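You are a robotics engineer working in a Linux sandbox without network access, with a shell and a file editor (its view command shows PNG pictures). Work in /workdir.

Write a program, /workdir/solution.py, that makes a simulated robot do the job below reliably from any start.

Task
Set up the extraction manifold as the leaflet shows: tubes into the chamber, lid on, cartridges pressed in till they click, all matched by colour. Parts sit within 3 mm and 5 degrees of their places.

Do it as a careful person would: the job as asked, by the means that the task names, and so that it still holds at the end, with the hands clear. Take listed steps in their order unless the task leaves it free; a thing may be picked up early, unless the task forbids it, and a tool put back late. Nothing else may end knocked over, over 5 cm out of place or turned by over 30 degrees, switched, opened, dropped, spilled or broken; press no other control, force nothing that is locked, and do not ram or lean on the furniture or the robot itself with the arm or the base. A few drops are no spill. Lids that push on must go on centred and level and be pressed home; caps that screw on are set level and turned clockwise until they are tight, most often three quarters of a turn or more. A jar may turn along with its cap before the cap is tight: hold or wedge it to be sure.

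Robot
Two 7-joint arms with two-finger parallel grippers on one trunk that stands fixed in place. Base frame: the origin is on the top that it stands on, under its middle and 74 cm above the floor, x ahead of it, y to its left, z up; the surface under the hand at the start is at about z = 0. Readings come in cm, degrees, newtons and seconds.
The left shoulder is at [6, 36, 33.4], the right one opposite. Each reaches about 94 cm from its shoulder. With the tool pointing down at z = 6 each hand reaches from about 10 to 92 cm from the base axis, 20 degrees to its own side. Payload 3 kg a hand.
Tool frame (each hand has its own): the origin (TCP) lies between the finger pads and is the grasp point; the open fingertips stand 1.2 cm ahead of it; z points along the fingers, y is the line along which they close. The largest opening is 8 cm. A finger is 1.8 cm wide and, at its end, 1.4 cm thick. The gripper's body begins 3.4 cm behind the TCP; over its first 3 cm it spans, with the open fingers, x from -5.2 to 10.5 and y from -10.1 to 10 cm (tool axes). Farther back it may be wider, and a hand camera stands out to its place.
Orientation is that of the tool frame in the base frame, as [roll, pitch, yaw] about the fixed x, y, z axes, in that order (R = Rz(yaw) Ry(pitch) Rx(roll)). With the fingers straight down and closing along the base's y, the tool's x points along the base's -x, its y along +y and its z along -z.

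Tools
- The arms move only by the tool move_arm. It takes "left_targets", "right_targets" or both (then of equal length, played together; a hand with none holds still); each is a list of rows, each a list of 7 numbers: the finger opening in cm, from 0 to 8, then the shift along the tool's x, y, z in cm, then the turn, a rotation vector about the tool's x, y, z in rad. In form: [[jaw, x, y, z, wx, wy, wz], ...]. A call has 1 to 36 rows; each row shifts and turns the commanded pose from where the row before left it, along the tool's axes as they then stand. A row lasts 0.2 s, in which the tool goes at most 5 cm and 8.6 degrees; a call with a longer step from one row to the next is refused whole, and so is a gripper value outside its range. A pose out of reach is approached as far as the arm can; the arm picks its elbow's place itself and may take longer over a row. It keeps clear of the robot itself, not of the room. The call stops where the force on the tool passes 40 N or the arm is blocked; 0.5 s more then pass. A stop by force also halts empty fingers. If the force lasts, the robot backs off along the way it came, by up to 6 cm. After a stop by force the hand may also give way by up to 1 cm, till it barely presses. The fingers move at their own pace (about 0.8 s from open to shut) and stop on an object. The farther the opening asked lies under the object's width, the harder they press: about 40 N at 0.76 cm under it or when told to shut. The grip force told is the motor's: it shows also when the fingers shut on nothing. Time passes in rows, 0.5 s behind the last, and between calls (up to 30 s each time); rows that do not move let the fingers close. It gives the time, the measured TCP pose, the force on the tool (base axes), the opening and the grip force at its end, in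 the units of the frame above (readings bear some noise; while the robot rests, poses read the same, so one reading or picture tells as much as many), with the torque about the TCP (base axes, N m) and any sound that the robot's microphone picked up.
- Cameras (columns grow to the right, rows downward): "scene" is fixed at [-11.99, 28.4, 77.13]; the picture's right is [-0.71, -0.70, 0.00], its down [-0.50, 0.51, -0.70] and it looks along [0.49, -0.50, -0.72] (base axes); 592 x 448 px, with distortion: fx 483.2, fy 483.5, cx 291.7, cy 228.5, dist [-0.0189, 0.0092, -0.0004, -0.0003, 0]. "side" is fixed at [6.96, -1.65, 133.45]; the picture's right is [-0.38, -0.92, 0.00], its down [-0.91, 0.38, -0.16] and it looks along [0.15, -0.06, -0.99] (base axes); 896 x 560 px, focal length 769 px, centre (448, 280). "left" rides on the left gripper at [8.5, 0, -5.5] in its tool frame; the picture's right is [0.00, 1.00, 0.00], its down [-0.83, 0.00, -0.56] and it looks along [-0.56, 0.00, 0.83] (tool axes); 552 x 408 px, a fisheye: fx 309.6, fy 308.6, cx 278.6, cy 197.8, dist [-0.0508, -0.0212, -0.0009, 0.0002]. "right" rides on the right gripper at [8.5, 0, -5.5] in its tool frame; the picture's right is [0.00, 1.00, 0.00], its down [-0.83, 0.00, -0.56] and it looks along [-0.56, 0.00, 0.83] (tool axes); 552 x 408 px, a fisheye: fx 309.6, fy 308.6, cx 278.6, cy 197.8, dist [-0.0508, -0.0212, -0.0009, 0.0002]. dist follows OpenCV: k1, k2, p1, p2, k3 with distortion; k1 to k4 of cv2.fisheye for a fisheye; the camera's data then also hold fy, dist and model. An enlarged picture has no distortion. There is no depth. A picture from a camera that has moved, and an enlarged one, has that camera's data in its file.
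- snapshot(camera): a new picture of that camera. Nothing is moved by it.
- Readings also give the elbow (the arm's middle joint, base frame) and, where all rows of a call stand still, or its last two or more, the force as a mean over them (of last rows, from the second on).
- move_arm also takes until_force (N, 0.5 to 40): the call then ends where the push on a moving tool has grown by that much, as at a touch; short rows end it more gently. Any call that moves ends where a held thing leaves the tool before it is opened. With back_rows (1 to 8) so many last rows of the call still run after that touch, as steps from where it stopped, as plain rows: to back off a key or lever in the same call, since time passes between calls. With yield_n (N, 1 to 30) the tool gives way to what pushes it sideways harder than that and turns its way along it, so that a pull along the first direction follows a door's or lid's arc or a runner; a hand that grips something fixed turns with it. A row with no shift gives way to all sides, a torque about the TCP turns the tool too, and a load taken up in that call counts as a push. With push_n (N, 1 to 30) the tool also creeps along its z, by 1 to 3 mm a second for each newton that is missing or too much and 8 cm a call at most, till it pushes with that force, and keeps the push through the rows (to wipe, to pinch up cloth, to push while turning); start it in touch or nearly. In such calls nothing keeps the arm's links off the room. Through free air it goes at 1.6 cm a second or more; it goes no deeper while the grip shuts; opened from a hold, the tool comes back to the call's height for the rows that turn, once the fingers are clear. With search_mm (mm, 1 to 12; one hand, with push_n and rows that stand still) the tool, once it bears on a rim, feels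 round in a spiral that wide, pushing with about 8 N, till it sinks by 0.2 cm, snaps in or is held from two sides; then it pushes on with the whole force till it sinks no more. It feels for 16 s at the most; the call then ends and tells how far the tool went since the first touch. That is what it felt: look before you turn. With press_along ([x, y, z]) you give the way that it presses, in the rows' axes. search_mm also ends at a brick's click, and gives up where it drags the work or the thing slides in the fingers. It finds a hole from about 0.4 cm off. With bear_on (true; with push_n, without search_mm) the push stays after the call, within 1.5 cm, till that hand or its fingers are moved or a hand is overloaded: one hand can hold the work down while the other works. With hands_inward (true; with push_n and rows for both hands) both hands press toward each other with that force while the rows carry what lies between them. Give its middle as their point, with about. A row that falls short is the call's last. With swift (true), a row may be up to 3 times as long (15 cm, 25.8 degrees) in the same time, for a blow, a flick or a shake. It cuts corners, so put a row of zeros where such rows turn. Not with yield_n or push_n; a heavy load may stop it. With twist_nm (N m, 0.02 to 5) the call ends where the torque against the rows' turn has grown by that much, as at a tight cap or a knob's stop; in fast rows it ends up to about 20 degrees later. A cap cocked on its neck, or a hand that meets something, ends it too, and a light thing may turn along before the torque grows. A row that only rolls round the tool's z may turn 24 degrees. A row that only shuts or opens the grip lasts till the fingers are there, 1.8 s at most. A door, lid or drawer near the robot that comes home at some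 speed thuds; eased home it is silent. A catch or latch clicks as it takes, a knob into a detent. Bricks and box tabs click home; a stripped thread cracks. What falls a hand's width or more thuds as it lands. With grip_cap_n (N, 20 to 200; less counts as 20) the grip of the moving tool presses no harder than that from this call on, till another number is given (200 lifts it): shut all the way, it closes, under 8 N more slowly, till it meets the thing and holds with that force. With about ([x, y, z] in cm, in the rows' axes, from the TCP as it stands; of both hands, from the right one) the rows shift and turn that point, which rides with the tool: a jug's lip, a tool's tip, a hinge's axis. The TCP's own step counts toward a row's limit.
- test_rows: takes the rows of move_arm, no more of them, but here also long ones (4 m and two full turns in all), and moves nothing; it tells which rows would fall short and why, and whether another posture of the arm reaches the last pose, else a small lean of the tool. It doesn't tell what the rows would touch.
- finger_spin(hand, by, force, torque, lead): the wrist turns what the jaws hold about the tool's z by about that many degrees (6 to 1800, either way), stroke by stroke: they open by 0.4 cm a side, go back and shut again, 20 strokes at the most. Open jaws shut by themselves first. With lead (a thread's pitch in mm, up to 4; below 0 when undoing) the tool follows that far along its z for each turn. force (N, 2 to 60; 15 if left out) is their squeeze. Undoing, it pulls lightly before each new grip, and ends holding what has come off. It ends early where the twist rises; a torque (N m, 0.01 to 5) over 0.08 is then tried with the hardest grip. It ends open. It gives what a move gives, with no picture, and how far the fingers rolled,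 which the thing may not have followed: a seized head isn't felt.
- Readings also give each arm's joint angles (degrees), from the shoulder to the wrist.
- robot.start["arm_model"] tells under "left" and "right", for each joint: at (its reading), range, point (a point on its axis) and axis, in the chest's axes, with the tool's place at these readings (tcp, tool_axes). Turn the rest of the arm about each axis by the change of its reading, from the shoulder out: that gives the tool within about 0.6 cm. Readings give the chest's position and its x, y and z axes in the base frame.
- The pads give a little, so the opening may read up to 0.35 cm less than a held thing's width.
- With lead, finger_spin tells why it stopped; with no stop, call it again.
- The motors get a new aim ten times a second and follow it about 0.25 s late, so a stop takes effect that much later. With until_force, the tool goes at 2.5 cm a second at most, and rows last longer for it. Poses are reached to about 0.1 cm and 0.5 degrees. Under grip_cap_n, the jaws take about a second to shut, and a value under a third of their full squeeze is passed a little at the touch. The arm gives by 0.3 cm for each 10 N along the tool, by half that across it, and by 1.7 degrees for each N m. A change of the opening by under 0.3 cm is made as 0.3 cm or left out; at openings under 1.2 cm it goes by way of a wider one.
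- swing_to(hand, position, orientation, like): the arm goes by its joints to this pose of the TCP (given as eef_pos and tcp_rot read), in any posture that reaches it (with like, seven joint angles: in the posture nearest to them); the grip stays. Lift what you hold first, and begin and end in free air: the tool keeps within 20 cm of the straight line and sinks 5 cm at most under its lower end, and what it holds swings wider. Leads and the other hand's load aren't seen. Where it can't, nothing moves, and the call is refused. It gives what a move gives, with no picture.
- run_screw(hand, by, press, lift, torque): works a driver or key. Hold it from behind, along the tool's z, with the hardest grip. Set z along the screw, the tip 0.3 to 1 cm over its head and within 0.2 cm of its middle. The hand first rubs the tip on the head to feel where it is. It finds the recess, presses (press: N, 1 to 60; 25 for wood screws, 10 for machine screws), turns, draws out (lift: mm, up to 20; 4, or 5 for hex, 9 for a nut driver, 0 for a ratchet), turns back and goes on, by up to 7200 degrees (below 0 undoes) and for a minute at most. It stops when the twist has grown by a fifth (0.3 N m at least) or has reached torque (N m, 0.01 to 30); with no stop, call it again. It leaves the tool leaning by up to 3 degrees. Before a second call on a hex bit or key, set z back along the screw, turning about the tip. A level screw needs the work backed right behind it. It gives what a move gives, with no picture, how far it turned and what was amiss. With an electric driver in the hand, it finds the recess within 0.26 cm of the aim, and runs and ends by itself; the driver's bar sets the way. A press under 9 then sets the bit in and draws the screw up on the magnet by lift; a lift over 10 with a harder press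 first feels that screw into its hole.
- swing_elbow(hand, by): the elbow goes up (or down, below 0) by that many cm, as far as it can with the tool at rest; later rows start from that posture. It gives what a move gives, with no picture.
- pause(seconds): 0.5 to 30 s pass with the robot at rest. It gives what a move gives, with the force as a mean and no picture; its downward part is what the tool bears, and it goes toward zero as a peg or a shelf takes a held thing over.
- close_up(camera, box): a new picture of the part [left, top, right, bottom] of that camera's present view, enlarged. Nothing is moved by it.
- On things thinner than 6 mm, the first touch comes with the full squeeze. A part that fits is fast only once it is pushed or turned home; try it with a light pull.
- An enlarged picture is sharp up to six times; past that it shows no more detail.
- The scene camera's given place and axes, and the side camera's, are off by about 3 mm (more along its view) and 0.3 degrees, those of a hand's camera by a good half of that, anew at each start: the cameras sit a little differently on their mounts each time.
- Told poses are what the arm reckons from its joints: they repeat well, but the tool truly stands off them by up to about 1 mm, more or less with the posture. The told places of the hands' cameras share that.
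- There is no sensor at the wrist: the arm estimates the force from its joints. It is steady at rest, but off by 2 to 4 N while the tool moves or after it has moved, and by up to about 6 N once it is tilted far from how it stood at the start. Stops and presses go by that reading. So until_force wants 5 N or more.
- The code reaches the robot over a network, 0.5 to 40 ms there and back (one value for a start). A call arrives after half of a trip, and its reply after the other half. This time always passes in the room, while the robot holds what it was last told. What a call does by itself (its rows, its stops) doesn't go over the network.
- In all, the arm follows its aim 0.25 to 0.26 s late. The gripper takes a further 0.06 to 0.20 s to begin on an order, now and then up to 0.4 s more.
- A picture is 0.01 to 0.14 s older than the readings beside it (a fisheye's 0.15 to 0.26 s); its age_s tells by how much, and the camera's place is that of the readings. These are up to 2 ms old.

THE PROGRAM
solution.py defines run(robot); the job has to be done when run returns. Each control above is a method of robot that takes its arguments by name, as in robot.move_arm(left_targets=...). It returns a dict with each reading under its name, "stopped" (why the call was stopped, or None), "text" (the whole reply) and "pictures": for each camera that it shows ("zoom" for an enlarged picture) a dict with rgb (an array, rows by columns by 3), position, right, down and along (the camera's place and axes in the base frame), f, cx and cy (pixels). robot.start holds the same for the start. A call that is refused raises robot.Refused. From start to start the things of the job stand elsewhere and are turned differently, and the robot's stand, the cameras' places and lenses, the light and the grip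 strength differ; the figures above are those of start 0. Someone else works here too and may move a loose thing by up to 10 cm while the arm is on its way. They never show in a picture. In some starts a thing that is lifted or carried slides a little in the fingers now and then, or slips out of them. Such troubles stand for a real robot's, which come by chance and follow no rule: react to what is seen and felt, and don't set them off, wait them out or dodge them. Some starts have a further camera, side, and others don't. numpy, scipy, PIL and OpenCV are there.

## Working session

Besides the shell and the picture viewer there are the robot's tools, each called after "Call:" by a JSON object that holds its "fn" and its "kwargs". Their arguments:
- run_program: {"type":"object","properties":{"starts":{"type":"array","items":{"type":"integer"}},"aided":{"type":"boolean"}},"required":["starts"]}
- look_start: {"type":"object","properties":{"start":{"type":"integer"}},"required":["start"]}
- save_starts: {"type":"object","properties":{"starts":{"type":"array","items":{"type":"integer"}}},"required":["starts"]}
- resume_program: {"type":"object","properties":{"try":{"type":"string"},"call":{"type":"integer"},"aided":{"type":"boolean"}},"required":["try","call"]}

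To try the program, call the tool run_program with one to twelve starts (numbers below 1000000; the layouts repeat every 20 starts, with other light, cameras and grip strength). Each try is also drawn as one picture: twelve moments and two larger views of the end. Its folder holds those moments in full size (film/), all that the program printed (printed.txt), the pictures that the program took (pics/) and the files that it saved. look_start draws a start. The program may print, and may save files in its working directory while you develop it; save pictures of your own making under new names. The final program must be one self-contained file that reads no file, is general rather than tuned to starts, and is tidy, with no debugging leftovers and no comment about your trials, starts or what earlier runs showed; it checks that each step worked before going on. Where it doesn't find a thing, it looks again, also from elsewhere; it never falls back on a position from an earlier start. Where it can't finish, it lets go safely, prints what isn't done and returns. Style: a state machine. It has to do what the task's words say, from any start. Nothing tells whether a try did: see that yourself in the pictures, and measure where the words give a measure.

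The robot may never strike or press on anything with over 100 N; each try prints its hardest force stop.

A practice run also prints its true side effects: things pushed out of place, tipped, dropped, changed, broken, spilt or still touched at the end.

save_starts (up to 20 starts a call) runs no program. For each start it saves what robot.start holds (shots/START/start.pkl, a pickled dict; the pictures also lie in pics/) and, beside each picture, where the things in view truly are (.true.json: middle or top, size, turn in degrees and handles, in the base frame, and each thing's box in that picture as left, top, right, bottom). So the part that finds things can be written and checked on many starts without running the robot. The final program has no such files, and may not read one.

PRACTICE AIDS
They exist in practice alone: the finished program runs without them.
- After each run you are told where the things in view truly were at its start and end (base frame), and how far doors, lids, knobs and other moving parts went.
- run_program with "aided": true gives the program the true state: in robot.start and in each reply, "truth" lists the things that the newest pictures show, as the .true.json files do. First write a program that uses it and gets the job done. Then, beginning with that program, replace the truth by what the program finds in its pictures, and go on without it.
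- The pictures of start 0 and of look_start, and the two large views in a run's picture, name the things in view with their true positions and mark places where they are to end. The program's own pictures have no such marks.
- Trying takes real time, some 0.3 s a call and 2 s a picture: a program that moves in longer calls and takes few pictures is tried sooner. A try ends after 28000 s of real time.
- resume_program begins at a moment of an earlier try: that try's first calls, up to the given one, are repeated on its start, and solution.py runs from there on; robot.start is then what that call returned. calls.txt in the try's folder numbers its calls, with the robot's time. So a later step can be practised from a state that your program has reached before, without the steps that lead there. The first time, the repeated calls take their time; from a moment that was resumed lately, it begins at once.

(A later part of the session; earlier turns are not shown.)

```bash
cd /workdir && cat src/e_things.py src/f_search.py
```

```text
# --------------------------------------------------------------------------- the things

PLACES = {'red': -6.0, 'yellow': -2.0, 'green': 2.0, 'blue': 6.0}
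RESTS, LOOSE = (0.5, 0.5, 0.06, 0.2, 0.2, 5), (0.7, 0.7, 0.7, 12, 12, 5)


class Pads:
    """The open finger pads as their own camera should see them."""

    def __init__(self, mount):
        rows = []
        for side in (1, -1):
            for a, b, outward in (((-0.88, 4.05, -0.52), (-0.88, 4.75, -0.52), (-1, 0, 0)),
                                  ((-0.88, 4.0, -0.48), (-0.88, 4.0, 0.05), (0, -1, 0)),
                                  ((0.88, 4.1, 0.99), (0.88, 4.75, 0.99), (0, 0, 1)),
                                  ((0.88, 4.955, -0.4), (0.88, 4.955, 0.75), (0, 1, 0)),
                                  ((-0.8, 4.82, -0.52), (0.7, 4.82, -0.52), (0, 1, 0))):
                a, b, outward = np.array([a, b, outward]) * [1, side, 1]
                rows.append(line(apply(inv(mount), a), apply(inv(mount), b),
                                 outward @ mount[:3, :3], 'dark', 12))
        self.rows = np.vstack(rows)

    def outline(self, eye):
        return self.rows


class Thing:
    """Something on the bench: its pose once it is found, its outline and its solids."""
    MIDDLE, SHARE = (0, 0, 0), 0.35
    solids = ()
    opaque, doubt = True, 0.0

    def __init__(self, name, colour=None):
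        self.name, self.colour, self.pose = name, colour, None

    def body(self):
        return [] if self.pose is None else placed(self.solids, self.pose)

    def skin(self):
        return np.vstack([solid.skin(0.9) for solid in self.solids])

    def settle(self, pose):
        """A guess of its pose set onto its support, and how far that may be off."""
        return flat(*pose[:2, 3], 0, yaw_of(pose)), RESTS

    def agrees(self, pose, share, hits, pictures):
        """Whether a fit is good enough to be believed."""
        return share > self.SHARE and hits > 25

    def mistakable(self, pose):
        """Other poses in which it looks much the same."""
        return []


class Board(Thing):
    """A slate-blue plate with something standing on it."""
    TOP, HALF = 0.8, (0, 0)

    def outline(self, eye):
        return frame(*self.HALF, self.TOP - 0.1, 'slate')


class Holder(Board):
    HALF = 9.5, 4
    solids = [box((-9.5, 9.5), (-4, 4), (0, Board.TOP)), box((-8.5, 8.5), (-1.7, 1.7), (0, 3.4))]


class Tray(Board):
    HALF, PEGS = (10, 7.2), [(x, 5.2) for x in (-6.6, -2.2, 2.2, 6.6)]
    solids = ([box((-10, 10), (-7.2, 7.2), (0, Board.TOP))]
              + [cylinder(0.75, 0, 1.9, *peg) for peg in PEGS])

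    def outline(self, eye):
        return np.vstack([super().outline(eye)]
                         + [arc((*peg, 1.9), 0.25, 'dark', count=6) for peg in self.PEGS])

    def mistakable(self, pose):
        return [pose @ turn('z', 180)]


class Leaflet(Thing):
    """Its frame is at its lower front edge, with x into the stand."""
    LEAN, WIDTH = 30, 42

    def span(self, low, high):
        """Covers wherever the sheet can reach, given the part of it that was seen."""
        sheet = box((-0.2, 12), (min(low, high - self.WIDTH) - 0.5,
                                 max(high, low + self.WIDTH) + 0.5), (-1, 31))
        self.solids = [sheet.moved(turn('y', self.LEAN))]


class Chamber(Thing):
    RACK, RIM, SHARE = 4.62, 9.6, 0.3
    GAUGE = box((9, 13), (-2.4, 2.4), (3, 9))
    opaque, doubt = False, 0.15
    solids = [box((-9, 9), (3.5, 4), (0, RIM)), box((-9, 9), (-4, -3.5), (0, RIM)),
              box((8.5, 9), (-4, 4), (0, RIM)), box((-9, -8.5), (-4, 4), (0, RIM)),
              box((-9.4, 9.4), (-4.4, 4.4), (0, 1)), GAUGE]

    def outline(self, eye):
        foot = frame(9.37, 4.37, 0.08, 'dark', count=20)
        rows = [foot[((eye - foot[:, :3]) * unit(foot[:, 6:9])).sum(1) > 1]]
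        for colour, x in PLACES.items():
            rows += [arc((x, 0, self.RACK), 1.475, colour),
                     arc((x, 0, self.RACK), 1.0, colour, (-1, 0), count=12)]
        rows = np.vstack(rows)
        return np.vstack([rows[~self.GAUGE.hides(eye, rows[:, :3])],
                          frame(9.02, 4.02, 9.55, 'mint'), frame(8.38, 3.38, 9.55, 'mint', -1)])


class Lid(Thing):
    """Its frame is under its lip. It is taken by its two middle ports."""
    PLATE, BAR, PORT = 1.4, 2.63, 3.57
    SEAT, SHARE = 9.0, 0.5
    WIDTH, OPEN_TO_TAKE, OPEN_TO_LEAVE, SPINS = 5.4, 6.6, 6.4, (0,)
    SNUG, SLID, PIVOTS = (0.06, 0.25, 0.25, 4, 1, 3), (0.1, 0.5, 0.4, 12, 2, 6), (-15, 15)
    VANTAGE, POISE, FOOT, TOLERANCE, SKEW = 10.5, 1.6, (0, 0, 0), 0.07, 1.2
    ENTERED, SEATED, PUSH = 0.4, 0.22, 22
    solids = ([box((-9, 9), (-4, 4), (0, PLATE)), box((-8, 8), (-1.3, 1.3), (PLATE, BAR))]
              + [cylinder(0.7, 2.6, 3.6, x) for x in PLACES.values()])

    def settle(self, pose):
        for support in (0, Board.TOP, self.SEAT):
            if abs(pose[2, 3] - support) < 0.25 and tilt_between(pose, np.eye(4)) < 2:
                return flat(*pose[:2, 3], support, yaw_of(pose)), RESTS
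        return pose, LOOSE

    def top_grips(self, lean):
        tips = 1.2 * np.cos(np.radians(lean)) + 0.9 * abs(np.sin(np.radians(lean)))
        return [pointing_down((0, 0, self.BAR + 0.14 + tips), yaw, lean) for yaw in (90, -90)]

    def centred(self, held):
        """Its pose in the tool's frame once the pads have shut on it."""
        return shift(0, -held[1, 3], 0) @ held

    def outline(self, eye):
        rows = [frame(9.05, 4.01, 1.23, 'any', count=6)]
        for colour, x in PLACES.items():
            port = Barrel(eye, 0.672, x)
            rows += [port.rear(self.PORT, 1, colour), port.front(self.BAR, -1, colour),
                     port.sides(self.BAR, self.PORT, colour, 3)]
        return np.vstack(rows)


class Rod(Thing):
    """A tube or a cartridge. Its frame is at its mouth, with z out of it."""
    RADIUS, STORED = 0.8, 8.3
    WIDTH, OPEN_TO_TAKE, SPINS = 1.6, 3.2, range(0, 360, 15)
    SNUG, SLID = (0.08, 0.04, 0.25, 0.6, 3, 1), (0.4, 0.04, 0.3, 0.6, 10, 1)
    PIVOTS = -27, -19, -10, 10, 19, 27

    def settle(self, pose):
        return pose, (0.5, 0.5, 0.1, 2, 2, 1) if pose[2, 2] > 0.98 else (*LOOSE[:5], 1)

    def top_grips(self, lean):
        return [pointing_down((0, 0, -self.GRIP), 0, lean)]

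    def centred(self, held):
        """Its pose in the tool's frame once the pads have shut on it."""
        x, _, z = held[:3, 2]
        return shift(held[0, 3], 0, held[2, 3]) @ turn('y', np.degrees(np.arctan2(x, z)))

    def mistakable(self, pose):
        middle = shift(*self.MIDDLE)
        return [] if pose[2, 2] > 0.7 else [pose @ middle @ turn('x', 180) @ inv(middle)]

    def agrees(self, pose, share, hits, pictures):
        band = apply(pose, self.MIDDLE)
        return super().agrees(pose, share, hits, pictures) and any(
            (np.linalg.norm(np.cross(band - p.eye, p.rays(p.patches(self.colour))), axis=1) < 1.1).any()
            for p in pictures)


class Tube(Rod):
    LENGTH, BAND = 7.5, (-2.27, -0.73)
    MIDDLE, SEAT, SHARE = (0, 0, -1.5), 8.55, 0.42
    GRIP, OPEN_TO_LEAVE = 0.4, 2.2
    VANTAGE, POISE, FOOT, TOLERANCE, SKEW = 10.5, 4.6, (0, 0, -LENGTH), 0.12, 2.0
    ENTERED, SEATED, PUSH = 3.2, 0.4, 12
    solids = [cylinder(Rod.RADIUS, -LENGTH, 0)]

    def outline(self, eye):
        band, glass = Barrel(eye, 0.805), Barrel(eye, 0.76)
        low, high = self.BAND
        ball = (0.8 - self.LENGTH) * UP
        view = unit(eye - ball)
        side = unit(np.cross(UP, view))
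        angles = np.linspace(-1.2, 1.2, 9)[:, None]
        spokes = np.cos(angles) * np.cross(side, view) + np.sin(angles) * side
        return np.vstack([band.sides(low, high, self.colour, 8),
                          band.front(low, -1, self.colour), band.front(high, 1, self.colour),
                          arc((0, 0, 0), 0.78, 'any', count=16), glass.sides(ball[2], low, 'any'),
                          edges(ball + 0.76 * spokes, np.cross(view, spokes), spokes, 'any')])


class Cartridge(Rod):
    LENGTH, BAND, BODY = 7.3, (-3.4, -1.45), -6.4
    MIDDLE, SEAT, SHARE = (0, 0, -2.4), 10.05, 0.52
    GRIP, OPEN_TO_LEAVE = 1.4, 2.8
    VANTAGE, POISE, FOOT, TOLERANCE, SKEW = 4.0, 1.35, (0, 0, -LENGTH), 0.07, 2.0
    FLANGE = cylinder(1.05, -0.2, 0)
    solids = [FLANGE, cylinder(Rod.RADIUS, BODY, 0), cylinder(0.2, -LENGTH, BODY)]

    def outline(self, eye):
        band, body, flange, tip = (Barrel(eye, radius) for radius in (0.795, 0.795, 1.053, 0.19))
        low, high = self.BAND
        barrel = np.vstack([band.sides(low, high, self.colour, 8),
                            band.front(low, -1, self.colour), band.front(high, 1, self.colour),
                            body.sides(self.BODY, low, 'any'), body.front(self.BODY, -1, 'any')])
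        nose = tip.sides(-self.LENGTH, self.BODY, 'any', 6)
        rows = [barrel[~self.FLANGE.hides(eye, barrel[:, :3], 0.05)],
                nose[~self.solids[1].hides(eye, nose[:, :3], 0.05)], flange.front(-0.05, 1, 'any')]
        if eye[2] > 0.19 * np.hypot(*eye[:2]):
            rows += [arc((0, 0, 0), 0.62, 'dark', count=16), flange.rear(-0.05, 1, 'any')]
        return np.vstack(rows)


# --------------------------------------------------------------------------- finding things

def spots(pictures, colour, height, solids, radius=0.0):
    """Places at this height where the pictures agree on a patch that no solid explains.

    With a radius, the patch is taken to be on the near side of an upright cylinder.
    """
    seen = []
    for picture in pictures:
        patches = picture.patches(colour)
        patches = patches[picture.shows(picture.on_level(patches, 0), solids)]
        points = picture.on_level(patches, height)
        seen.append(points + 0.8 * radius * unit((points - picture.eye) * [1, 1, 0]))
    points = np.vstack(seen)
    points = points[(np.abs(points[:, :2] - [30, 0]) < [27, 65]).all(1)]
    views, votes, pull = np.zeros(len(points)), np.zeros(len(points)), np.zeros_like(points)
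    for picture, own in zip(pictures, seen):
        views += picture.shows(picture.on_level(picture.project(points), 0), solids)
        if len(own) and len(points):
            misses = own[np.linalg.norm(own - points[:, None], axis=2).argmin(1)] - points
            vote = np.maximum(0, 1 - (misses ** 2).sum(1) / 1.8)
            votes += vote
            pull += vote[:, None] * misses
    found = []
    for i in np.argsort(-votes):
        point = points[i] + pull[i] / votes[i]
        agreed = views[i] < 3 or votes[i] > 1.4
        if agreed and all(np.linalg.norm(point - other) > 0.6 for other in found):
            found.append(point)
    return found


def row_guesses(pictures, foot, height, solids):
    """Poses for a thing at height 'foot' that bears the four colours in a row."""
    found = {colour: spots(pictures, colour, foot + height, solids) for colour in COLOURS}
    for a, b in itertools.combinations(COLOURS, 2):
        for p, q in itertools.product(found[a], found[b]):
            axis = unit(p - q)
            if abs(np.linalg.norm(p - q) - (PLACES[a] - PLACES[b])) < 0.7:
                x, y, _ = (p + q - axis * (PLACES[a] + PLACES[b])) / 2
                yield flat(x, y, foot, np.degrees(np.arctan2(axis[1], axis[0])))


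def rod_guesses(pictures, rod, solids):
    """Poses for a tube or cartridge that stands in its holder or lies."""
    band = np.mean(rod.BAND)
    for point in spots(pictures, rod.colour, rod.STORED + band, solids, rod.RADIUS):
        yield shift(*point[:2], rod.STORED)
    for height in (1.0, 1.9):
        for point in spots(pictures, rod.colour, height, solids):
            lying = [flat(*point, yaw) @ turn('y', 90) @ shift(0, 0, -band)
                     for yaw in range(0, 180, 15)]
            pose = max(lying, key=lambda pose: contrast(rod, pose, pictures))
            yield pose
            yield from rod.mistakable(pose)


def best_fit(thing, guesses, pictures, solids, taken=(), doubt=0.0):
    """Fits the most promising guesses; gives the best pose, or None where none agrees."""
    tried, fits = [], []

    def attempt(guess):
        guess, slack = thing.settle(guess)
        pose, share, hits = fit(thing, guess, pictures, slack, solids)
        if share > 0.6 * thing.SHARE and gap(guess, pose)[0] > 0.25:
            pose, share, hits = fit(thing, pose, pictures, slack, solids)
        good = (thing.agrees(pose, share - doubt, hits, pictures)
                and clearance(apply(pose, thing.MIDDLE), taken) > 0)
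        fits.append((good, share ** 2 * hits, pose))

    for guess in sorted(guesses, key=lambda pose: -contrast(thing, pose, pictures)):
        gaps = [gap(guess, other) for other in tried]
        if len(tried) < 24 and all(d > 0.6 or a > 4 for d, a in gaps):
            tried.append(guess)
            attempt(guess)
    for _, _, pose in sorted(fits, key=lambda found: found[:2])[-3:]:
        for other in thing.mistakable(pose):
            attempt(other)
    good, _, pose = max(fits, key=lambda found: found[:2], default=(False, 0, None))
    return pose if good else None


def board_guesses(pictures, board, taken):
    """Poses at which the pictures show a slate-blue border of the board's size."""
    cell, corner = 0.4, np.array([0.0, -70.0])
    grid = np.stack(np.meshgrid(np.arange(160), np.arange(350), indexing='ij'), -1) * cell + corner
    points = np.dstack([grid, np.full(grid.shape[:2], board.TOP)])
    votes, views = np.zeros((2, *grid.shape[:2]), np.float32)
    for picture in pictures:
        shown = picture.shows(points.reshape(-1, 3)).reshape(votes.shape)
        red, green, blue = cv2.split(picture.colour_at(points))
        bluish = np.clip((blue - red - 3) / (0.12 * blue + 1), 0, 1)
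        votes += shown * bluish * (abs(red + blue - 2 * green) < 15)
        views += shown
    slate = votes / np.maximum(views, 1.5)
    for solid in taken:
        slate[solid.distance(points) < 0.5] = 0
    patch = (np.indices((71, 71, 1)).transpose(1, 2, 3, 0)[:, :, 0] - [35, 35, 0]) * cell
    for yaw in range(0, 180, 5):
        beyond = (np.abs(apply(turn('z', -yaw), patch)[..., :2]) - board.HALF).max(-1)
        border = np.where(np.abs(beyond) < 1.2, -np.sign(beyond), 0).astype(np.float32)
        match = cv2.filter2D(slate, -1, border / (border > 0).sum())
        peaks = (match == cv2.dilate(match, np.ones((31, 31)))) & (match > 0.15)
        yield from (flat(x, y, 0, yaw) for x, y in grid[peaks])


def landmarks(pictures):
    """Points above the bench that two pictures both show, from the texture round them."""
    sift, matcher = cv2.SIFT_create(1500), cv2.BFMatcher(crossCheck=True)
    marked = [(p, *sift.detectAndCompute(np.uint8(np.clip(p.rgb.mean(2), 0, 255)), None))
              for p in pictures]
    found = [np.zeros((0, 3))]
    for (a, keys_a, looks_a), (b, keys_b, looks_b) in itertools.combinations(marked, 2):
        if keys_a and keys_b and np.linalg.norm(b.eye - a.eye) > 3:
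            pairs = matcher.match(looks_a, looks_b)
            u = a.rays(np.array([keys_a[m.queryIdx].pt for m in pairs]))
            v = b.rays(np.array([keys_b[m.trainIdx].pt for m in pairs]))
            normal = np.cross(u, v)
            depth = (np.cross(b.eye - a.eye, v) * normal).sum(1) / ((normal ** 2).sum(1) + 1e-9)
            points = a.eye + depth[:, None] * u
            meet = np.abs(unit(normal) @ (b.eye - a.eye)) < 0.15
            found.append(points[meet & (points[:, 2] > 1) & (points[:, 2] < 27)])
    return np.vstack(found)


def find_leaflet(leaflet, pictures):
    """Finds the leaflet as the leaning plane that holds the most landmarks."""
    points = landmarks(pictures)
    points = points[(points[:, 0] > 25) & (points[:, 0] < 80)]
    most = 15
    for yaw in range(-50, 51) if len(points) else ():
        local = apply(turn('z', -yaw), points)
        foot = local[:, 0] - local[:, 2] * np.tan(np.radians(leaflet.LEAN))
        near = np.abs(foot[:, None] - foot) < 0.3
        on_it = near[near.sum(1).argmax()]
        if on_it.sum() > most:
            most = on_it.sum()
            leaflet.pose = turn('z', yaw) @ shift(np.median(foot[on_it]), 0, 0)
            leaflet.span(*np.percentile(local[on_it, 1], [1, 99]))
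    return most > 15
```

```bash
cd /workdir && cat src/a_geometry.py src/b_arm.py src/c_solids.py src/d_pictures.py
```

```text
"""Sets up the extraction manifold: tubes into the chamber, lid on, cartridges clicked in.

Everything is found with the two hand cameras, by fitting the outlines of the parts to the
pictures. Lengths are in cm, angles in degrees, poses are 4 x 4 matrices.
"""
import collections
import contextlib
import enum
import functools
import itertools

import cv2
import numpy as np
from scipy.ndimage import gaussian_filter1d
from scipy.spatial.transform import Rotation

# --------------------------------------------------------------------------- geometry

UP = np.array([0.0, 0.0, 1.0])


def turn(axis, angle):
    """Rotation about one axis; an array of angles gives an array of poses."""
    a = np.radians(np.asarray(angle, float))
    i, j, k = {'x': (0, 1, 2), 'y': (1, 2, 0), 'z': (2, 0, 1)}[axis]
    pose = np.zeros(a.shape + (4, 4))
    pose[..., i, i] = pose[..., 3, 3] = 1
    pose[..., j, j] = pose[..., k, k] = np.cos(a)
    pose[..., k, j] = np.sin(a)
    pose[..., j, k] = -np.sin(a)
    return pose


def shift(x, y, z):
    pose = np.eye(4)
    pose[:3, 3] = x, y, z
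    return pose


def inv(pose):
    return np.linalg.inv(pose)


def apply(pose, points):
    return np.asarray(points, float) @ pose[:3, :3].T + pose[:3, 3]


def unit(v):
    return v / (np.linalg.norm(v, axis=-1, keepdims=True) + 1e-12)


def twist(step):
    """The pose made of a shift and a rotation vector."""
    pose = shift(*step[:3])
    pose[:3, :3] = Rotation.from_rotvec(step[3:]).as_matrix()
    return pose


def step_between(a, b):
    """Shift and rotation vector that lead from a to b, in the axes of a."""
    d = inv(a) @ b
    return np.r_[d[:3, 3], Rotation.from_matrix(d[:3, :3]).as_rotvec()]


def gap(a, b):
    """Distance and angle between two poses."""
    step = step_between(a, b)
    return np.linalg.norm(step[:3]), np.degrees(np.linalg.norm(step[3:]))


def blend(a, b, t):
    return a @ twist(step_between(a, b) * t)


def flat(x, y, z, yaw):
    return shift(x, y, z) @ turn('z', yaw)


def yaw_of(pose):
    return np.degrees(np.arctan2(pose[1, 0], pose[0, 0]))


def pointing_down(point, yaw=0.0, lean=0.0):
    """A tool pose; at yaw 0 its camera is toward -x, and a lean lowers the camera's side."""
    return flat(*point, yaw) @ turn('y', 180 - lean)


def raised(pose, height):
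    return shift(0, 0, height) @ pose


def drawn_back(pose, distance):
    return pose @ shift(0, 0, -distance)


def tilt_between(a, b):
    """The angle between the z axes of two poses."""
    return np.degrees(np.arccos(np.clip(a[:3, 2] @ b[:3, 2], -1, 1)))


# --------------------------------------------------------------------------- the arms

UPPER_ARM = np.array([8.25, 0.0, 31.6])
FOREARM = np.array([-8.25, 0.0, 38.4])
WRIST_TO_TOOL = np.array([-8.8, 0.0, 20.7])
RESTING = np.array([-25.0, -30.0, 0.0, 105.0, 0.0, 95.0, 0.0])


class Kinematics:
    """Forward and inverse kinematics of one arm."""

    def __init__(self, start, hand):
        model = start['arm_model'][hand]
        self.side = 1 if hand == 'left' else -1
        self.signs = np.where(np.arange(7) % 2, 1, -self.side)
        self.shoulder = np.add(start['chest position'], model['point'][0])
        self.low, self.high = np.array(model['range']).T

    @staticmethod
    def upper_arm(q):
        return turn('z', q[..., 0]) @ turn('y', q[..., 1]) @ turn('z', q[..., 2])

    def chain(self, joints):
        """The tool's pose, the elbow and the wrist."""
        q = np.asarray(joints) * self.signs
        upper = self.upper_arm(q)
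        fore = upper @ turn('y', q[..., 3])
        hand = fore @ turn('z', q[..., 4]) @ turn('y', q[..., 5])
        elbow = self.shoulder + upper[..., :3, :3] @ UPPER_ARM
        wrist = elbow + fore[..., :3, :3] @ FOREARM
        pose = hand @ turn('z', q[..., 6])
        pose[..., :3, 3] = wrist + hand[..., :3, :3] @ WRIST_TO_TOOL
        return pose, elbow, wrist

    def postures(self, pose):
        """All sets of joint angles for a pose, sampled along the last joint."""
        q7 = np.arange(self.low[6], self.high[6], 1.0) * self.signs[6]
        hand = (pose @ turn('z', -q7))[:, :3, :3]
        reach = pose[:3, 3] - hand @ WRIST_TO_TOOL - self.shoulder
        a, b = np.linalg.norm(UPPER_ARM), np.linalg.norm(FOREARM)
        bend = ((reach ** 2).sum(1) - a * a - b * b) / (2 * a * b)
        straight = np.arctan2(*UPPER_ARM[::2]) - np.arctan2(*FOREARM[::2])
        q4 = np.degrees(straight + np.arccos(np.clip(bend, -1, 1)))
        in_fore = turn('y', -q4)[:, :3, :3] @ UPPER_ARM + FOREARM
        in_hand = np.einsum('nji,nj->ni', hand, reach)
        sine = -in_hand[:, 1] / in_fore[:, 0]
        ok = (np.abs(bend) < 1) & (np.abs(sine) < 1)
        hand, q4, q7, in_fore, in_hand = hand[ok], q4[ok], q7[ok], in_fore[ok], in_hand[ok]
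        roll = np.degrees(np.arcsin(sine[ok]))
        found = []
        for q5 in (roll, (360 - roll) % 360 - 180):
            q6 = np.degrees(np.arctan2(in_fore[:, 0] * np.cos(np.radians(q5)), in_fore[:, 2])
                            - np.arctan2(in_hand[:, 0], in_hand[:, 2]))
            q6 = (q6 + 107) % 360 - 107
            upper = hand @ (turn('y', -q6) @ turn('z', -q5) @ turn('y', -q4))[:, :3, :3]
            for s in (1, -1):
                q1 = np.degrees(np.arctan2(s * upper[:, 1, 2], s * upper[:, 0, 2]))
                q2 = s * np.degrees(np.arccos(np.clip(upper[:, 2, 2], -1, 1)))
                q3 = np.degrees(np.arctan2(s * upper[:, 2, 1], -s * upper[:, 2, 0]))
                found.append(np.stack([q1, q2, q3, q4, q5, q6, q7], 1) * self.signs)
        found = np.vstack(found)
        return found[((found > self.low) & (found < self.high)).all(1)]

    def strain(self, q):
        """How awkward a posture is: twisted, near a joint's end or nearly stretched out."""
        room = np.minimum(q - self.low, self.high - q)
        room[..., 3] = np.minimum(room[..., 3], (q[..., 3] - 30) / 1.5)
        tight = (np.maximum(0, 1 - room / 18) ** 2).sum(-1)
        elbow = self.shoulder + self.upper_arm(q * self.signs)[..., :3, :3] @ UPPER_ARM
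        barred = (room.min(-1) < 3) | (np.abs(q[..., 4]) > 110) | (self.side * elbow[..., 1] < 5)
        return (q[..., 2] / 45) ** 2 + (q[..., 4] / 110) ** 2 + 4 * tight + 100 * barred

    def solve(self, pose, near=None):
        """The easiest posture for a pose and its strain, which grows across the trunk too."""
        q = self.postures(pose)
        strain = self.strain(q) + (max(0.0, -self.side * pose[1, 3] - 8) / 20) ** 2
        q, strain = q[strain < 6], strain[strain < 6]
        if not len(q):
            return None, np.inf
        best = np.argmin(strain if near is None else strain + (((q - near) / 200) ** 2).sum(1))
        return q[best], strain[best]


# --------------------------------------------------------------------------- solids

class Solid:
    """A box, or with a radius a cylinder along its z."""

    def __init__(self, pose, half, radius=0.0):
        self.pose, self.back, self.half, self.radius = pose, inv(pose), np.array(half), radius
        self.extent = self.half + [radius, radius, 0]
        span = np.abs(pose[:3, :3]) @ self.extent
        self.low, self.high = pose[:3, 3] - span, pose[:3, 3] + span

    def moved(self, pose):
        return Solid(pose @ self.pose, self.half, self.radius)

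    def own_distance(self, local):
        q = np.abs(local) - self.half
        across = (np.hypot(np.maximum(q[..., 0], 0), np.maximum(q[..., 1], 0))
                  + np.minimum(np.maximum(q[..., 0], q[..., 1]), 0) - self.radius)
        return (np.hypot(np.maximum(across, 0), np.maximum(q[..., 2], 0))
                + np.minimum(np.maximum(across, q[..., 2]), 0))

    def distance(self, points):
        return self.own_distance(apply(self.back, points))

    def hides(self, eye, points, margin=0.0):
        """Which of the points lie behind this solid, seen from the eye."""
        origin = apply(self.back, eye)
        ray = apply(self.back, points) - origin + 1e-9
        ends = (np.array([-1, 1])[:, None, None] * (self.extent + margin) - origin) / ray
        enter, leave = np.maximum(ends.min(0).max(1), 0), np.minimum(ends.max(0).min(1), 1)
        hit = enter < leave
        if self.radius and hit.any():
            nearest = -(ray[:, :2] @ origin[:2]) / (ray[:, :2] ** 2).sum(1)
            spot = origin[:2] + np.clip(nearest, enter, leave)[:, None] * ray[:, :2]
            hit &= np.hypot(*spot.T) < self.radius + margin
        return hit

    def skin(self, spacing):
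        """Points all over the surface."""
        axes = [np.linspace(-e, e, int(np.ceil(2 * e / spacing)) + 1) for e in self.extent]
        grid = np.stack(np.meshgrid(*axes), -1).reshape(-1, 3)
        grid = grid[np.isclose(np.abs(grid), self.extent).any(1)]
        if self.radius:
            grid[:, :2] /= np.maximum(1, np.hypot(*grid[:, :2].T) / self.radius)[:, None]
        return apply(self.pose, grid)


def box(x, y, z):
    """A box by its spans along the three axes."""
    spans = np.array([x, y, z], float)
    return Solid(shift(*spans.mean(1)), np.ptp(spans, axis=1) / 2)


def cylinder(radius, low, high, x=0.0, y=0.0):
    return Solid(shift(x, y, (low + high) / 2), (0, 0, (high - low) / 2), radius)


def placed(solids, pose):
    return [solid.moved(pose) for solid in solids]


def near(solids, points, margin):
    """The solids that may come within the margin of the points."""
    low, high = points.min(0) - margin, points.max(0) + margin
    return [solid for solid in solids if (solid.low < high).all() and (solid.high > low).all()]


def clearance(points, solids, enough=3.0):
    """The least distance from the points to the solids, as far as it is under 'enough'."""
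    points = np.atleast_2d(points)
    return min([enough] + [solid.distance(points).min() for solid in near(solids, points, enough)])


def finger_solids(opening):
    solids = []
    for side in (1, -1):
        finger = shift(0, side * opening / 2, 0) @ turn('z', 90 - 90 * side)
        slope = shift(0, 1.42, -0.3) @ turn('x', 30)
        solids += placed([box((-0.9, 0.9), (0, 1.42), (-0.55, 1.2)),
                          box((-1.0, 1.0), (-0.8, 0), (-3.4, 0)).moved(slope)], finger)
    return solids


PALM = [box((-2.5, 2.5), (-10.1, 10.1), (-11.5, -3.4)),
        box((-5.3, -2.4), (-1.8, 1.8), (-8.6, -4.2)),
        box((2.4, 10.7), (-1.8, 1.8), (-9.6, -4.1)),
        cylinder(4.8, -24, -11.5),
        box((-3, 3), (0, 9.2), (-15.5, -11.5))]
PALM_SKIN = np.vstack([solid.skin(1.3 if solid.pose[2, 3] > -10 else 2.5) for solid in PALM])


@functools.cache
def finger_skin(opening):
    return np.vstack([solid.skin(0.45) for solid in finger_solids(opening)])


def hand_skin(opening):
    return np.vstack([PALM_SKIN, finger_skin(round(opening, 1))])


# --------------------------------------------------------------------------- pictures

COLOURS = ('blue', 'green', 'yellow', 'red')
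TINTS = {'blue': (-0.3, -0.7, 1.0), 'green': (-0.7, 1.0, -0.3), 'yellow': (0.5, 0.5, -1.0),
         'red': (1.0, -0.7, -0.3), 'mint': (-2.0, 2.0, 0.0), 'light': (0.5, 0.5, 0.5),
         'dark': (-0.5, -0.5, -0.5), 'slate': (-1.2, -0.4, 0.8), 'any': (0.6, 0.6, 0.6)}
HUES = {'blue': (206, 240), 'green': (108, 155), 'yellow': (30, 58), 'red': (350, 378)}
FAINTEST = {'blue': 40, 'green': 22, 'yellow': 34, 'red': 38}


def edges(points, tangents, outward, tint):
    """Points of an outline; the tint is stronger on their inner side, 'any' on either."""
    columns = np.broadcast_arrays(points, tangents, outward, np.array(TINTS[tint]))
    return np.c_[np.hstack(columns), np.full(len(points), tint == 'any')]


def line(a, b, outward, tint, count=8):
    along_it = ((np.arange(count) + 0.5) / count)[:, None]
    return edges(a + along_it * np.subtract(b, a), np.subtract(b, a), outward, tint)


def arc(centre, radius, tint, outward=(1, 0), middle=0.0, half=np.pi, count=24):
    """Part of a level circle; outward is given as (away from the centre, up)."""
    count = int(round(count * half / np.pi))
    angles = middle + half * (2 * np.arange(count) + 1 - count) / max(count, 1)
    spokes = np.stack([np.cos(angles), np.sin(angles), 0 * angles], 1)
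    return edges(centre + radius * spokes, np.cross(UP, spokes),
                 outward[0] * spokes + outward[1] * UP, tint)


def frame(x, y, z, tint, outward=1, count=14):
    """A level rectangle by its half sizes."""
    corners = np.array([[x, y, z], [-x, y, z], [-x, -y, z], [x, -y, z]])
    return np.vstack([line(a, b, outward * (a + b) * [1, 1, 0], tint, count)
                      for a, b in zip(corners, np.roll(corners, 1, 0))])


class Barrel:
    """The lines that an upright cylinder shows to an eye."""

    def __init__(self, eye, radius, x=0.0):
        self.radius, self.foot = radius, np.array([x, 0.0, 0.0])
        self.facing = np.arctan2(eye[1], eye[0] - x)
        self.half = np.arccos(min(1.0, radius / (np.hypot(eye[0] - x, eye[1]) + 1e-9)))

    def sides(self, low, high, tint, count=6):
        spokes = [np.array([np.cos(a), np.sin(a), 0]) for a in
                  (self.facing - self.half, self.facing + self.half)]
        return np.vstack([line(self.foot + self.radius * s + low * UP,
                               self.foot + self.radius * s + high * UP, s, tint,
                               count * (self.half > 0.3)) for s in spokes])

    def front(self, z, up, tint):
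        return arc(self.foot + z * UP, self.radius, tint, (0, up), self.facing, 0.85 * self.half)

    def rear(self, z, up, tint):
        return arc(self.foot + z * UP, self.radius, tint, (0, up), self.facing + np.pi,
                   np.pi - 1.1 * self.half)


class Picture:
    """An enlarged, white-balanced picture with the camera's pose and what blocks its view."""

    def __init__(self, data, pose, gains, blockers=()):
        self.rgb = data['rgb'].astype(np.float32) * np.float32(gains)
        self.pose, self.back, self.eye = pose, inv(pose), pose[:3, 3]
        self.focal, self.centre = data['f'], np.array([data['cx'], data['cy']]) - 0.5
        self.blockers = list(blockers)
        self.patches = functools.cache(self.find_patches)

    def project(self, points):
        local = apply(self.back, points)
        return self.centre + self.focal * local[..., :2] / np.maximum(local[..., 2:], 1e-3)

    def rays(self, pixels):
        local = np.c_[(pixels - self.centre) / self.focal, np.ones(len(pixels))]
        return unit(local @ self.pose[:3, :3].T)

    def on_level(self, pixels, height):
        rays = self.rays(pixels)
        return self.eye + rays * (height - self.eye[2]) / np.minimum(rays[:, 2:], -1e-3)

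    def shows(self, points, solids=()):
        pixels = self.project(points)
        shown = ((pixels > 4) & (pixels < np.array(self.rgb.shape[1::-1]) - 5)).all(1)
        for solid in [*self.blockers, *solids]:
            if shown.any():
                shown[shown] = ~solid.hides(self.eye, points[shown], 0.04)
        return shown

    def colour_at(self, points):
        pixels = self.project(points).astype(np.float32)
        return cv2.remap(self.rgb, pixels[..., 0], pixels[..., 1], cv2.INTER_LINEAR,
                         borderMode=cv2.BORDER_REPLICATE)

    def find_patches(self, colour):
        """The middles of the patches of one colour."""
        hue, saturation, value = cv2.split(cv2.cvtColor(
            cv2.GaussianBlur(self.rgb, (0, 0), 1.0), cv2.COLOR_RGB2HSV))
        first, last = HUES[colour]
        chroma = saturation * value * ((hue - first) % 360 < last - first)
        found = []
        for least in FAINTEST[colour] * np.array([1, 1.6, 2.3]):
            mask = (chroma > least).astype(np.uint8)
            _, _, stats, middles = cv2.connectedComponentsWithStats(mask)
            area = stats[1:, cv2.CC_STAT_AREA] / self.focal ** 2
            found.append(middles[1:][(area > 1e-4) & (area < 0.1)])
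        return np.vstack(found)

    def trace(self, thing, pose, solids):
        """The visible points of a thing's outline, the direction across it, and its tints."""
        rows = thing.outline(apply(inv(pose), self.eye))
        points = apply(pose, rows[:, :3])
        across = unit(np.cross(points - self.eye, rows[:, 3:6] @ pose[:3, :3].T))
        across *= np.sign((across * (rows[:, 6:9] @ pose[:3, :3].T)).sum(1))[:, None]
        shown = self.shows(points, solids)
        return points[shown], across[shown], rows[shown, 9:12], rows[shown, 12] > 0

    def profiles(self, trace, offsets):
        points, across, tints, _ = trace
        colours = self.colour_at(points[:, None] + offsets[..., None] * across[:, None])
        return (colours * tints[:, None]).sum(-1)

    def match(self, trace, reach):
        """Offsets from an outline to the best edges, their strength, and cm to a pixel."""
        grain = np.linalg.norm(trace[0] - self.eye, axis=1) / self.focal
        steps = np.linspace(-1, 1, 25)
        reach = np.maximum(reach, 5 * grain)
        fall = -4 * gaussian_filter1d(self.profiles(trace, reach[:, None] * steps), 1.6, order=1,
                                      mode='nearest')
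        fall = np.where(trace[3][:, None], np.abs(fall), fall)
        peaks = (fall[:, 1:-1] >= fall[:, :-2]) & (fall[:, 1:-1] >= fall[:, 2:])
        best = 1 + np.argmax(peaks * fall[:, 1:-1] * (1 - 0.6 * steps[1:-1] ** 2), 1)
        before, peak, after = (fall[np.arange(len(best)), best + i] for i in (-1, 0, 1))
        between = np.clip((before - after) / np.minimum(before - 2 * peak + after, -1e-6), -1, 1)
        strength = np.clip((peak * peaks.any(1) - 4) / 14, 0, 1)
        return reach * (steps[best] + between / 24), strength, reach, grain


def contrast(thing, pose, pictures):
    """A quick measure of how well a thing at this pose agrees with the pictures' colours."""
    total = 0.0
    for picture in pictures:
        trace = picture.trace(thing, pose, ())
        if len(trace[0]):
            inner, outer = picture.profiles(trace, np.array([[-0.22, 0.22]])).T
            step = np.where(trace[3], 0.5 * np.abs(inner - outer), inner - outer)
            total += (np.clip(step / 40, -1, 1) - 0.1).sum()
    return total


def fit(thing, guess, pictures, slack, solids=(), reach=0.5):
    """Lays a thing's outline on the edges in the pictures.

    The slack tells how far off the guess may be, along and about its own axes. Gives the
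    pose, the share of the visible outline that lies on edges, and that number of points.
    """
    prior = np.diag(1 / np.r_[slack[:3], np.radians(slack[3:])] ** 2)
    views = []
    for picture in pictures:
        points = picture.trace(thing, guess, ())[0]
        if len(points):
            views.append((picture, [solid for solid in solids
                                    if solid.hides(picture.eye, points[::4], 1.0).any()]))
    pose, hits, count = guess, 0.0, 0
    for span in reach * np.array([1, 0.7, 0.4, 0.2, 0.1, 0.05]):
        found = []
        for picture, in_the_way in views:
            trace = picture.trace(thing, pose, in_the_way)
            if len(trace[0]):
                found.append(np.column_stack([*trace[:2], *picture.match(trace, span)]))
        if not found:
            return guess, 0.0, 0.0
        found = np.vstack(found)
        points, across = apply(inv(pose), found[:, :3]), found[:, 3:6] @ pose[:3, :3]
        offset, strength, width, grain = found[:, 6:].T
        slope = np.c_[across, np.cross(points, across)]
        drift, step = step_between(guess, pose), np.zeros(6)
        for softness in (0.6, 0.4, 0.25, 0.25):
            miss = (offset - slope @ step) / (softness * width)
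            weight = strength / (1 + miss ** 2) ** 2 / (0.3 * width + 0.01) ** 2
            step = np.linalg.solve(slope.T * weight @ slope + prior,
                                   slope.T * weight @ offset - prior @ drift)
        pose = pose @ twist(step)
        hits = (strength / (1 + ((offset - slope @ step) / (1.2 * grain + 0.02)) ** 4)).sum()
        count = len(offset)
    return pose, hits / count, hits
```

```bash
cd /workdir && cat dev/hooks.py dev/show.py dev/drop.py; cat runs/027_start8/printed.txt | tail -30
```

```text
# ---- DEV HOOKS
import pickle, time, os
np.set_printoptions(precision=2, suppress=True, linewidth=200)
_LOG = open('log.txt', 'w'); _T0 = time.time(); _D = dict(n=0, job=None, truth={}, calls=0)
def _log(*a): print(*a, file=_LOG, flush=True)
def _pp(T): return f"[{T[0,3]:.2f} {T[1,3]:.2f} {T[2,3]:.2f}|z {T[0,2]:.3f} {T[1,2]:.3f} {T[2,2]:.2f}|yaw {yaw_of(T):.1f}]"
_TN = {Tube: ('collection tube', (0, 0, -3.75)), Cartridge: ('extraction cartridge', (0, 0, -3.65)), Lid: ('manifold lid', (0, 0, 1.8)), Chamber: ('manifold chamber', (1.75, 0, 4.8))}
def _truth(thing, pose):
    if type(thing) not in _TN: return ''
    name, m = _TN[type(thing)]; c = apply(pose, m); v = _D['truth'].get(name)
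    if not v: return ''
    x = min(v, key=lambda x: np.linalg.norm(c - x['centre']))
    return f"ERR {c - x['centre']} tilt {tilt_between(pose, np.eye(4)):.1f}/{x['tilt']}"
_call = Arm.call
def _hcall(self, control, **k):
    f = getattr(self.robot, control)
    class P:
        Refused = self.robot.Refused
    def g(**k):
        r = f(**k); _D['calls'] += 1
        if control != 'pause':
            rows = k.get(self.hand + '_targets', [])
            _log(f"   #{_D['calls']} t{r['clock']:.0f} {self.hand[0]} {control if control!='move_arm' else ''} n{len(rows)}", {a: b for a, b in k.items() if 'targets' not in a} or '', np.array(r[self.hand + '_eef_pos']), 'F', r[self.hand + '_ft_force'], 'w', r[self.hand + '_grip_width'], 'q' + str([round(v) for v in r[self.hand + '_joint angles']]).replace(' ', '') if len(rows) > 7 and len(k) == 1 or not rows else '', (r['stopped'] or '')[:110], r.get('heard') or '')
        return r
    robot = self.robot; self.robot = P(); setattr(self.robot, control, g)
    try: return _call(self, control, **k)
    finally: self.robot = robot
Arm.call = _hcall
def _hzoom(self, window):
    if not self.still: self.call('pause', seconds=0.5)
    r = self.robot.close_up(camera=self.hand, box=window); _D['calls'] += 1
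    if r.get('truth'):
        _D['truth'] = {}
        for x in r['truth']: _D['truth'].setdefault(x['name'], []).append(x)
    z = dict(r['pictures']['zoom']); z['n'] = _D['calls']; z['truth'] = r.get('truth')
    return z
Arm.zoom = _hzoom
_pinit = Picture.__init__
def _hpinit(self, data, *a, **k):
    _pinit(self, data, *a, **k); self.n = data['n']; self.data = data; self.gains = a[1]
Picture.__init__ = _hpinit
def _save(p):
    if not os.path.exists(f'p{p.n}.pkl'):
        pickle.dump(dict(jpg=cv2.imencode('.jpg', p.data['rgb'], [cv2.IMWRITE_JPEG_QUALITY, 97, cv2.IMWRITE_JPEG_SAMPLING_FACTOR, cv2.IMWRITE_JPEG_SAMPLING_FACTOR_444])[1], data={a: p.data[a] for a in ('f', 'cx', 'cy', 'truth')}, pose=p.pose, gains=p.gains, blockers=[(s.pose, s.half, s.radius) for s in p.blockers]), open(f'p{p.n}.pkl', 'wb'))
_fit = fit; _FITS = []
def fit(thing, guess, pictures, slack, solids=(), reach=0.5):
    r = _fit(thing, guess, pictures, slack, solids, reach)
    for p in pictures: _save(p)
    if not _D.get('quiet'):
        name = getattr(thing, 'name', 'pads'); d = gap(guess, r[0])
        _log(f"  fit{len(_FITS)} {name} p{[p.n for p in pictures]} share {r[1]:.2f} hits {r[2]:.0f} moved {d[0]:.2f}/{d[1]:.1f}", _pp(r[0]), _truth(thing, r[0]))
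        _FITS.append(dict(name=name, guess=guess, pics=[p.n for p in pictures], slack=slack, solids=[(s.pose, s.half, s.radius) for s in solids], reach=reach, result=r, state=_D.get('state'), tool={a.hand: a.pose for a in _D['job'].arms}))
        pickle.dump(_FITS, open('fits.pkl', 'wb'))
    return r
_read = Bench.read
def _hread(self, pictures, *a):
    _D['quiet'] = True; t = time.time(); r = _read(self, pictures, *a); _D['quiet'] = False
    _log(f'  read {[p.n for p in pictures]} {time.time()-t:.0f}s')
    for th in self.things: _log('    ', th.name, None if th.pose is None else _pp(th.pose))
    return r
Bench.read = _hread
def _wrap(name):
    f = getattr(Job, name)
    def g(self):
        _D['job'] = self; _D['state'] = name
        _log(f"== {name.upper()} {getattr(self.part, 'name', '')} #{_D['calls']} real {time.time()-_T0:.0f}")
        try: r = f(self)
        except Trouble as e: _log('!! TROUBLE', name, e); raise
        except Exception: _log('!! CRASH', name, __import__('traceback').format_exc()); raise
        if r in (State.INSPECT, State.FETCH):
            k = self.pick; m = inv(k.grip)[:3, 2]
            _log(f"  pick {k.part.name} {k.arm.hand} tilt {np.degrees(np.arctan2(-m[0], -m[2])):.0f} depth {-k.grip[2,3]:.1f} open {k.opening} regrip {k.regrip}", _pp(k.part.pose @ k.grip))
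        return r
    setattr(Job, name, g)
for _s in list(State)[:-1]: _wrap(_s.name.lower())
_sweep = Pilot.sweep
def _hsweep(self, arm, goal, posture):
    _sweep(self, arm, goal, posture); d = gap(arm.pose, goal)
    if np.abs(arm.joints - posture).max() > 20 or d[0] > 0.4 or d[1] > 3: _log('  POSTURE want', posture.round(), 'got', arm.joints.round(), _pp(goal), f'off {d[0]:.1f}/{d[1]:.0f}')
Pilot.sweep = _hsweep
_height = Job.height
def _hheight(self):
    h = _height(self); _log(f'  height {h:.2f}'); return h
Job.height = _hheight
_refit = Arm.refit
def _hrefit(self, picture):
    _D['quiet'] = True; before = self.held
    try: _refit(self, picture)
    finally: _D['quiet'] = False
    h = self.held; ax = h[:3, 2]; fit(self.part, self.part.pose, [picture], [0.01] * 6, reach=0.1)
    _log(f"  inhand x {h[0,3]-self.taken[0,3]:+.2f} z {h[2,3]-self.taken[2,3]:+.2f} turned {gap(h, self.taken)[1]:.1f}")
Arm.refit = _hrefit
def _hrehearse(self, *poses):
    r = self.robot.test_rows(**{self.hand + '_targets': self.rows(poses, 3.0)[:36]}); _D['calls'] += 1
    if 'fall short' in r['text']:
        _log('  REHEARSE', r['text'][:400]); raise OutOfReach(self, poses[-1])
Arm.rehearse = _hrehearse
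# python3 dev/show.py out.png cols size 015_start1:55 ...   (fit numbers; suffix c = crop, r = raw)
exec(open('/workdir/dev/lib.py').read())
ims=[];size=int(sys.argv[3])
for a in sys.argv[4:]:
    r,ns=a.split(':');d=rundir(r);F=load(d+'/fits.pkl')
    for n in ns.split(','):
        if n[0]=='p': im=np.clip(rpic(d,int(n[1:])).rgb[:,:,::-1],0,255).astype(np.uint8);ims.append(im);continue
        f=F[int(n.rstrip('cr'))]
        for k in f['pics']:
            p=rpic(d,k);p.blockers+=[Solid(*s) for s in f['solids']]
            ims.append(draw(p,[] if 'r' in n else [(thing_of(f['name']),f['result'][0])],1,size if 'c' in n else None))
cols=int(sys.argv[2]);out=np.zeros((-(-len(ims)//cols)*size,cols*size,3),np.uint8)
for i,im in enumerate(ims):
    s=size/max(im.shape[:2]);im=cv2.resize(im,None,fx=s,fy=s,interpolation=cv2.INTER_AREA)
    out[i//cols*size:,i%cols*size:][:im.shape[0],:im.shape[1]]=im[:size,:size]
cv2.imwrite(sys.argv[1],out)

# ---- DEV: drop parts in transit to try the recovery
_rows = Arm.rows; _DROPS = {Tube: 2, Lid: 1}
def _hrows(self, poses, pace):
    rows = _rows(self, poses, pace)
    if _D.get('state') == 'align' and self.part is not None and len(rows) > 5 and pace == 3.0 and _DROPS.get(type(self.part)) and self.part.name not in _D:
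        rng = np.random.default_rng(int(abs(self.pose[0, 3]) * 1000)); _DROPS[type(self.part)] -= 1; _D[self.part.name] = 1
        k = int(rng.integers(1, max(2, min(len(rows), 30) - 3))); _log('  DROP', self.part.name, k, len(rows))
        rows = rows[:k] + [[self.width + 1.0, *rows[k][1:]], [self.width + 1.0, *(0.5 * np.array(rows[k][1:]))], [self.width + 1.0] + [0] * 6, [self.width + 1.0] + [0] * 6] + [[0.0] * 7] * 5
        rows = [[float(v) for v in r] for r in rows]
    return rows
Arm.rows = _hrows
_due = Bench.due
Bench.due = lambda self: [] if self.lid in self.done else _due(self)
align: the yellow tube slipped out of the fingers
align: the chamber is not where it was
align: the blue tube slipped out of the fingers
align: the lid slipped out of the fingers
fetch: the lid is not where it was
fetch: the lid is not where it was
fetch: the lid is not where it was
fetch: the lid is not where it was
fetch: the lid is not where it was
fetch: the lid is not where it was
fetch: the lid is not where it was
Not done: lid, blue cartridge, green cartridge, yellow cartridge, red cartridge.
```

```bash
cd /workdir && export OMP_NUM_THREADS=1 OPENBLAS_NUM_THREADS=1 && grep -n -E "fit5[0-9] |pick lid|^==.*lid" runs/027_start8/log.txt | head -40; python3 dev/show.py /tmp/a.png 3 520 027_start8:54,55
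```

```text
387:  pick lid left tilt 0 depth -4.0 open 6.6 regrip False [28.05 -20.46 4.79|z -0.005 0.000 -1.00|yaw -175.5]
388:== INSPECT lid #284 real 556
394:  fit50 lid p[288, 291] share 0.94 hits 247 moved 0.09/0.1 [28.09 -20.53 0.77|z -0.000 -0.001 1.00|yaw -85.6] ERR [-0.01 -0.03 -0.03] tilt 0.0/0
395:  pick lid left tilt 0 depth -4.0 open 6.6 regrip False [28.09 -20.53 4.74|z 0.000 0.001 -1.00|yaw -175.6]
396:== FETCH lid #291 real 567
399:  fit51 lid p[296] share 0.94 hits 124 moved 0.04/0.1 [28.10 -20.56 0.78|z -0.001 -0.001 1.00|yaw -85.6] ERR [ 0.   -0.06 -0.02] tilt 0.1/0
400:  fit52 lid p[288, 291, 296] share 0.93 hits 368 moved 0.03/0.1 [28.10 -20.54 0.77|z -0.001 -0.000 1.00|yaw -85.6] ERR [-0.01 -0.04 -0.03] tilt 0.0/0
406:== CHOOSE lid #301 real 580
407:== ALIGN lid #301 real 580
411:== RECOVER lid #302 real 587
414:== SURVEY lid #304 real 591
442:== CHOOSE lid #329 real 637
443:  pick lid left tilt -20 depth -4.2 open 6.6 regrip False [33.21 -10.53 5.79|z 0.109 0.049 -0.99|yaw 73.5]
444:== INSPECT lid #329 real 637
449:  fit53 lid p[332, 335] share 0.82 hits 219 moved 0.27/0.5 [33.36 -11.87 1.59|z -0.012 0.285 0.96|yaw 163.0] ERR [ 0.04 -0.06 -0.09] tilt 16.6/17
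450:  fit54 lid p[332, 335] share 0.82 hits 219 moved 0.00/0.0 [33.36 -11.87 1.59|z -0.012 0.285 0.96|yaw 163.0] ERR [ 0.04 -0.06 -0.09] tilt 16.6/17
451:  pick lid left tilt -20 depth -4.2 open 6.6 regrip False [33.31 -10.68 5.62|z 0.116 0.045 -0.99|yaw 73.4]
452:== FETCH lid #335 real 652
456:  fit55 lid p[340] share 0.39 hits 51 moved 0.05/0.4 [33.33 -11.92 1.59|z -0.008 0.290 0.96|yaw 163.0] ERR [ 0.02 -0.1  -0.08] tilt 16.9/17
458:== RECOVER lid #340 real 655
462:== SURVEY lid #343 real 660
489:== CHOOSE lid #369 real 709
490:  pick lid left tilt -20 depth -4.2 open 6.6 regrip False [33.24 -10.62 5.74|z 0.112 0.055 -0.99|yaw 73.5]
491:== INSPECT lid #369 real 709
494:  fit56 lid p[372, 375] share 0.83 hits 221 moved 0.16/0.6 [33.37 -11.88 1.62|z -0.014 0.282 0.96|yaw 163.0] ERR [ 0.04 -0.07 -0.06] tilt 16.4/17
495:  pick lid left tilt -20 depth -4.2 open 6.6 regrip False [33.31 -10.69 5.65|z 0.118 0.048 -0.99|yaw 73.5]
496:== FETCH lid #375 real 724
499:  fit57 lid p[380] share 0.44 hits 58 moved 0.06/0.4 [33.32 -11.91 1.61|z -0.010 0.288 0.96|yaw 162.9] ERR [ 0.   -0.09 -0.07] tilt 16.7/17
501:== RECOVER lid #380 real 727
507:== SURVEY lid #384 real 733
535:== CHOOSE lid #410 real 782
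536:  pick lid left tilt -20 depth -4.2 open 6.6 regrip False [33.22 -10.58 5.79|z 0.118 0.053 -0.99|yaw 73.4]
537:== INSPECT lid #410 real 782
540:  fit58 lid p[413, 416] share 0.84 hits 223 moved 0.21/0.4 [33.35 -11.88 1.61|z -0.014 0.284 0.96|yaw 163.0] ERR [ 0.02 -0.07 -0.06] tilt 16.5/17
541:  pick lid left tilt -20 depth -4.2 open 6.6 regrip False [33.29 -10.69 5.65|z 0.118 0.046 -0.99|yaw 73.5]
542:== FETCH lid #416 real 795
545:  fit59 lid p[421] share 0.39 hits 52 moved 0.07/0.4 [33.32 -11.94 1.59|z -0.010 0.289 0.96|yaw 163.0] ERR [ 0.   -0.12 -0.09] tilt 16.8/17
547:== RECOVER lid #421 real 798
553:== SURVEY lid #425 real 805
581:== CHOOSE lid #450 real 852
```

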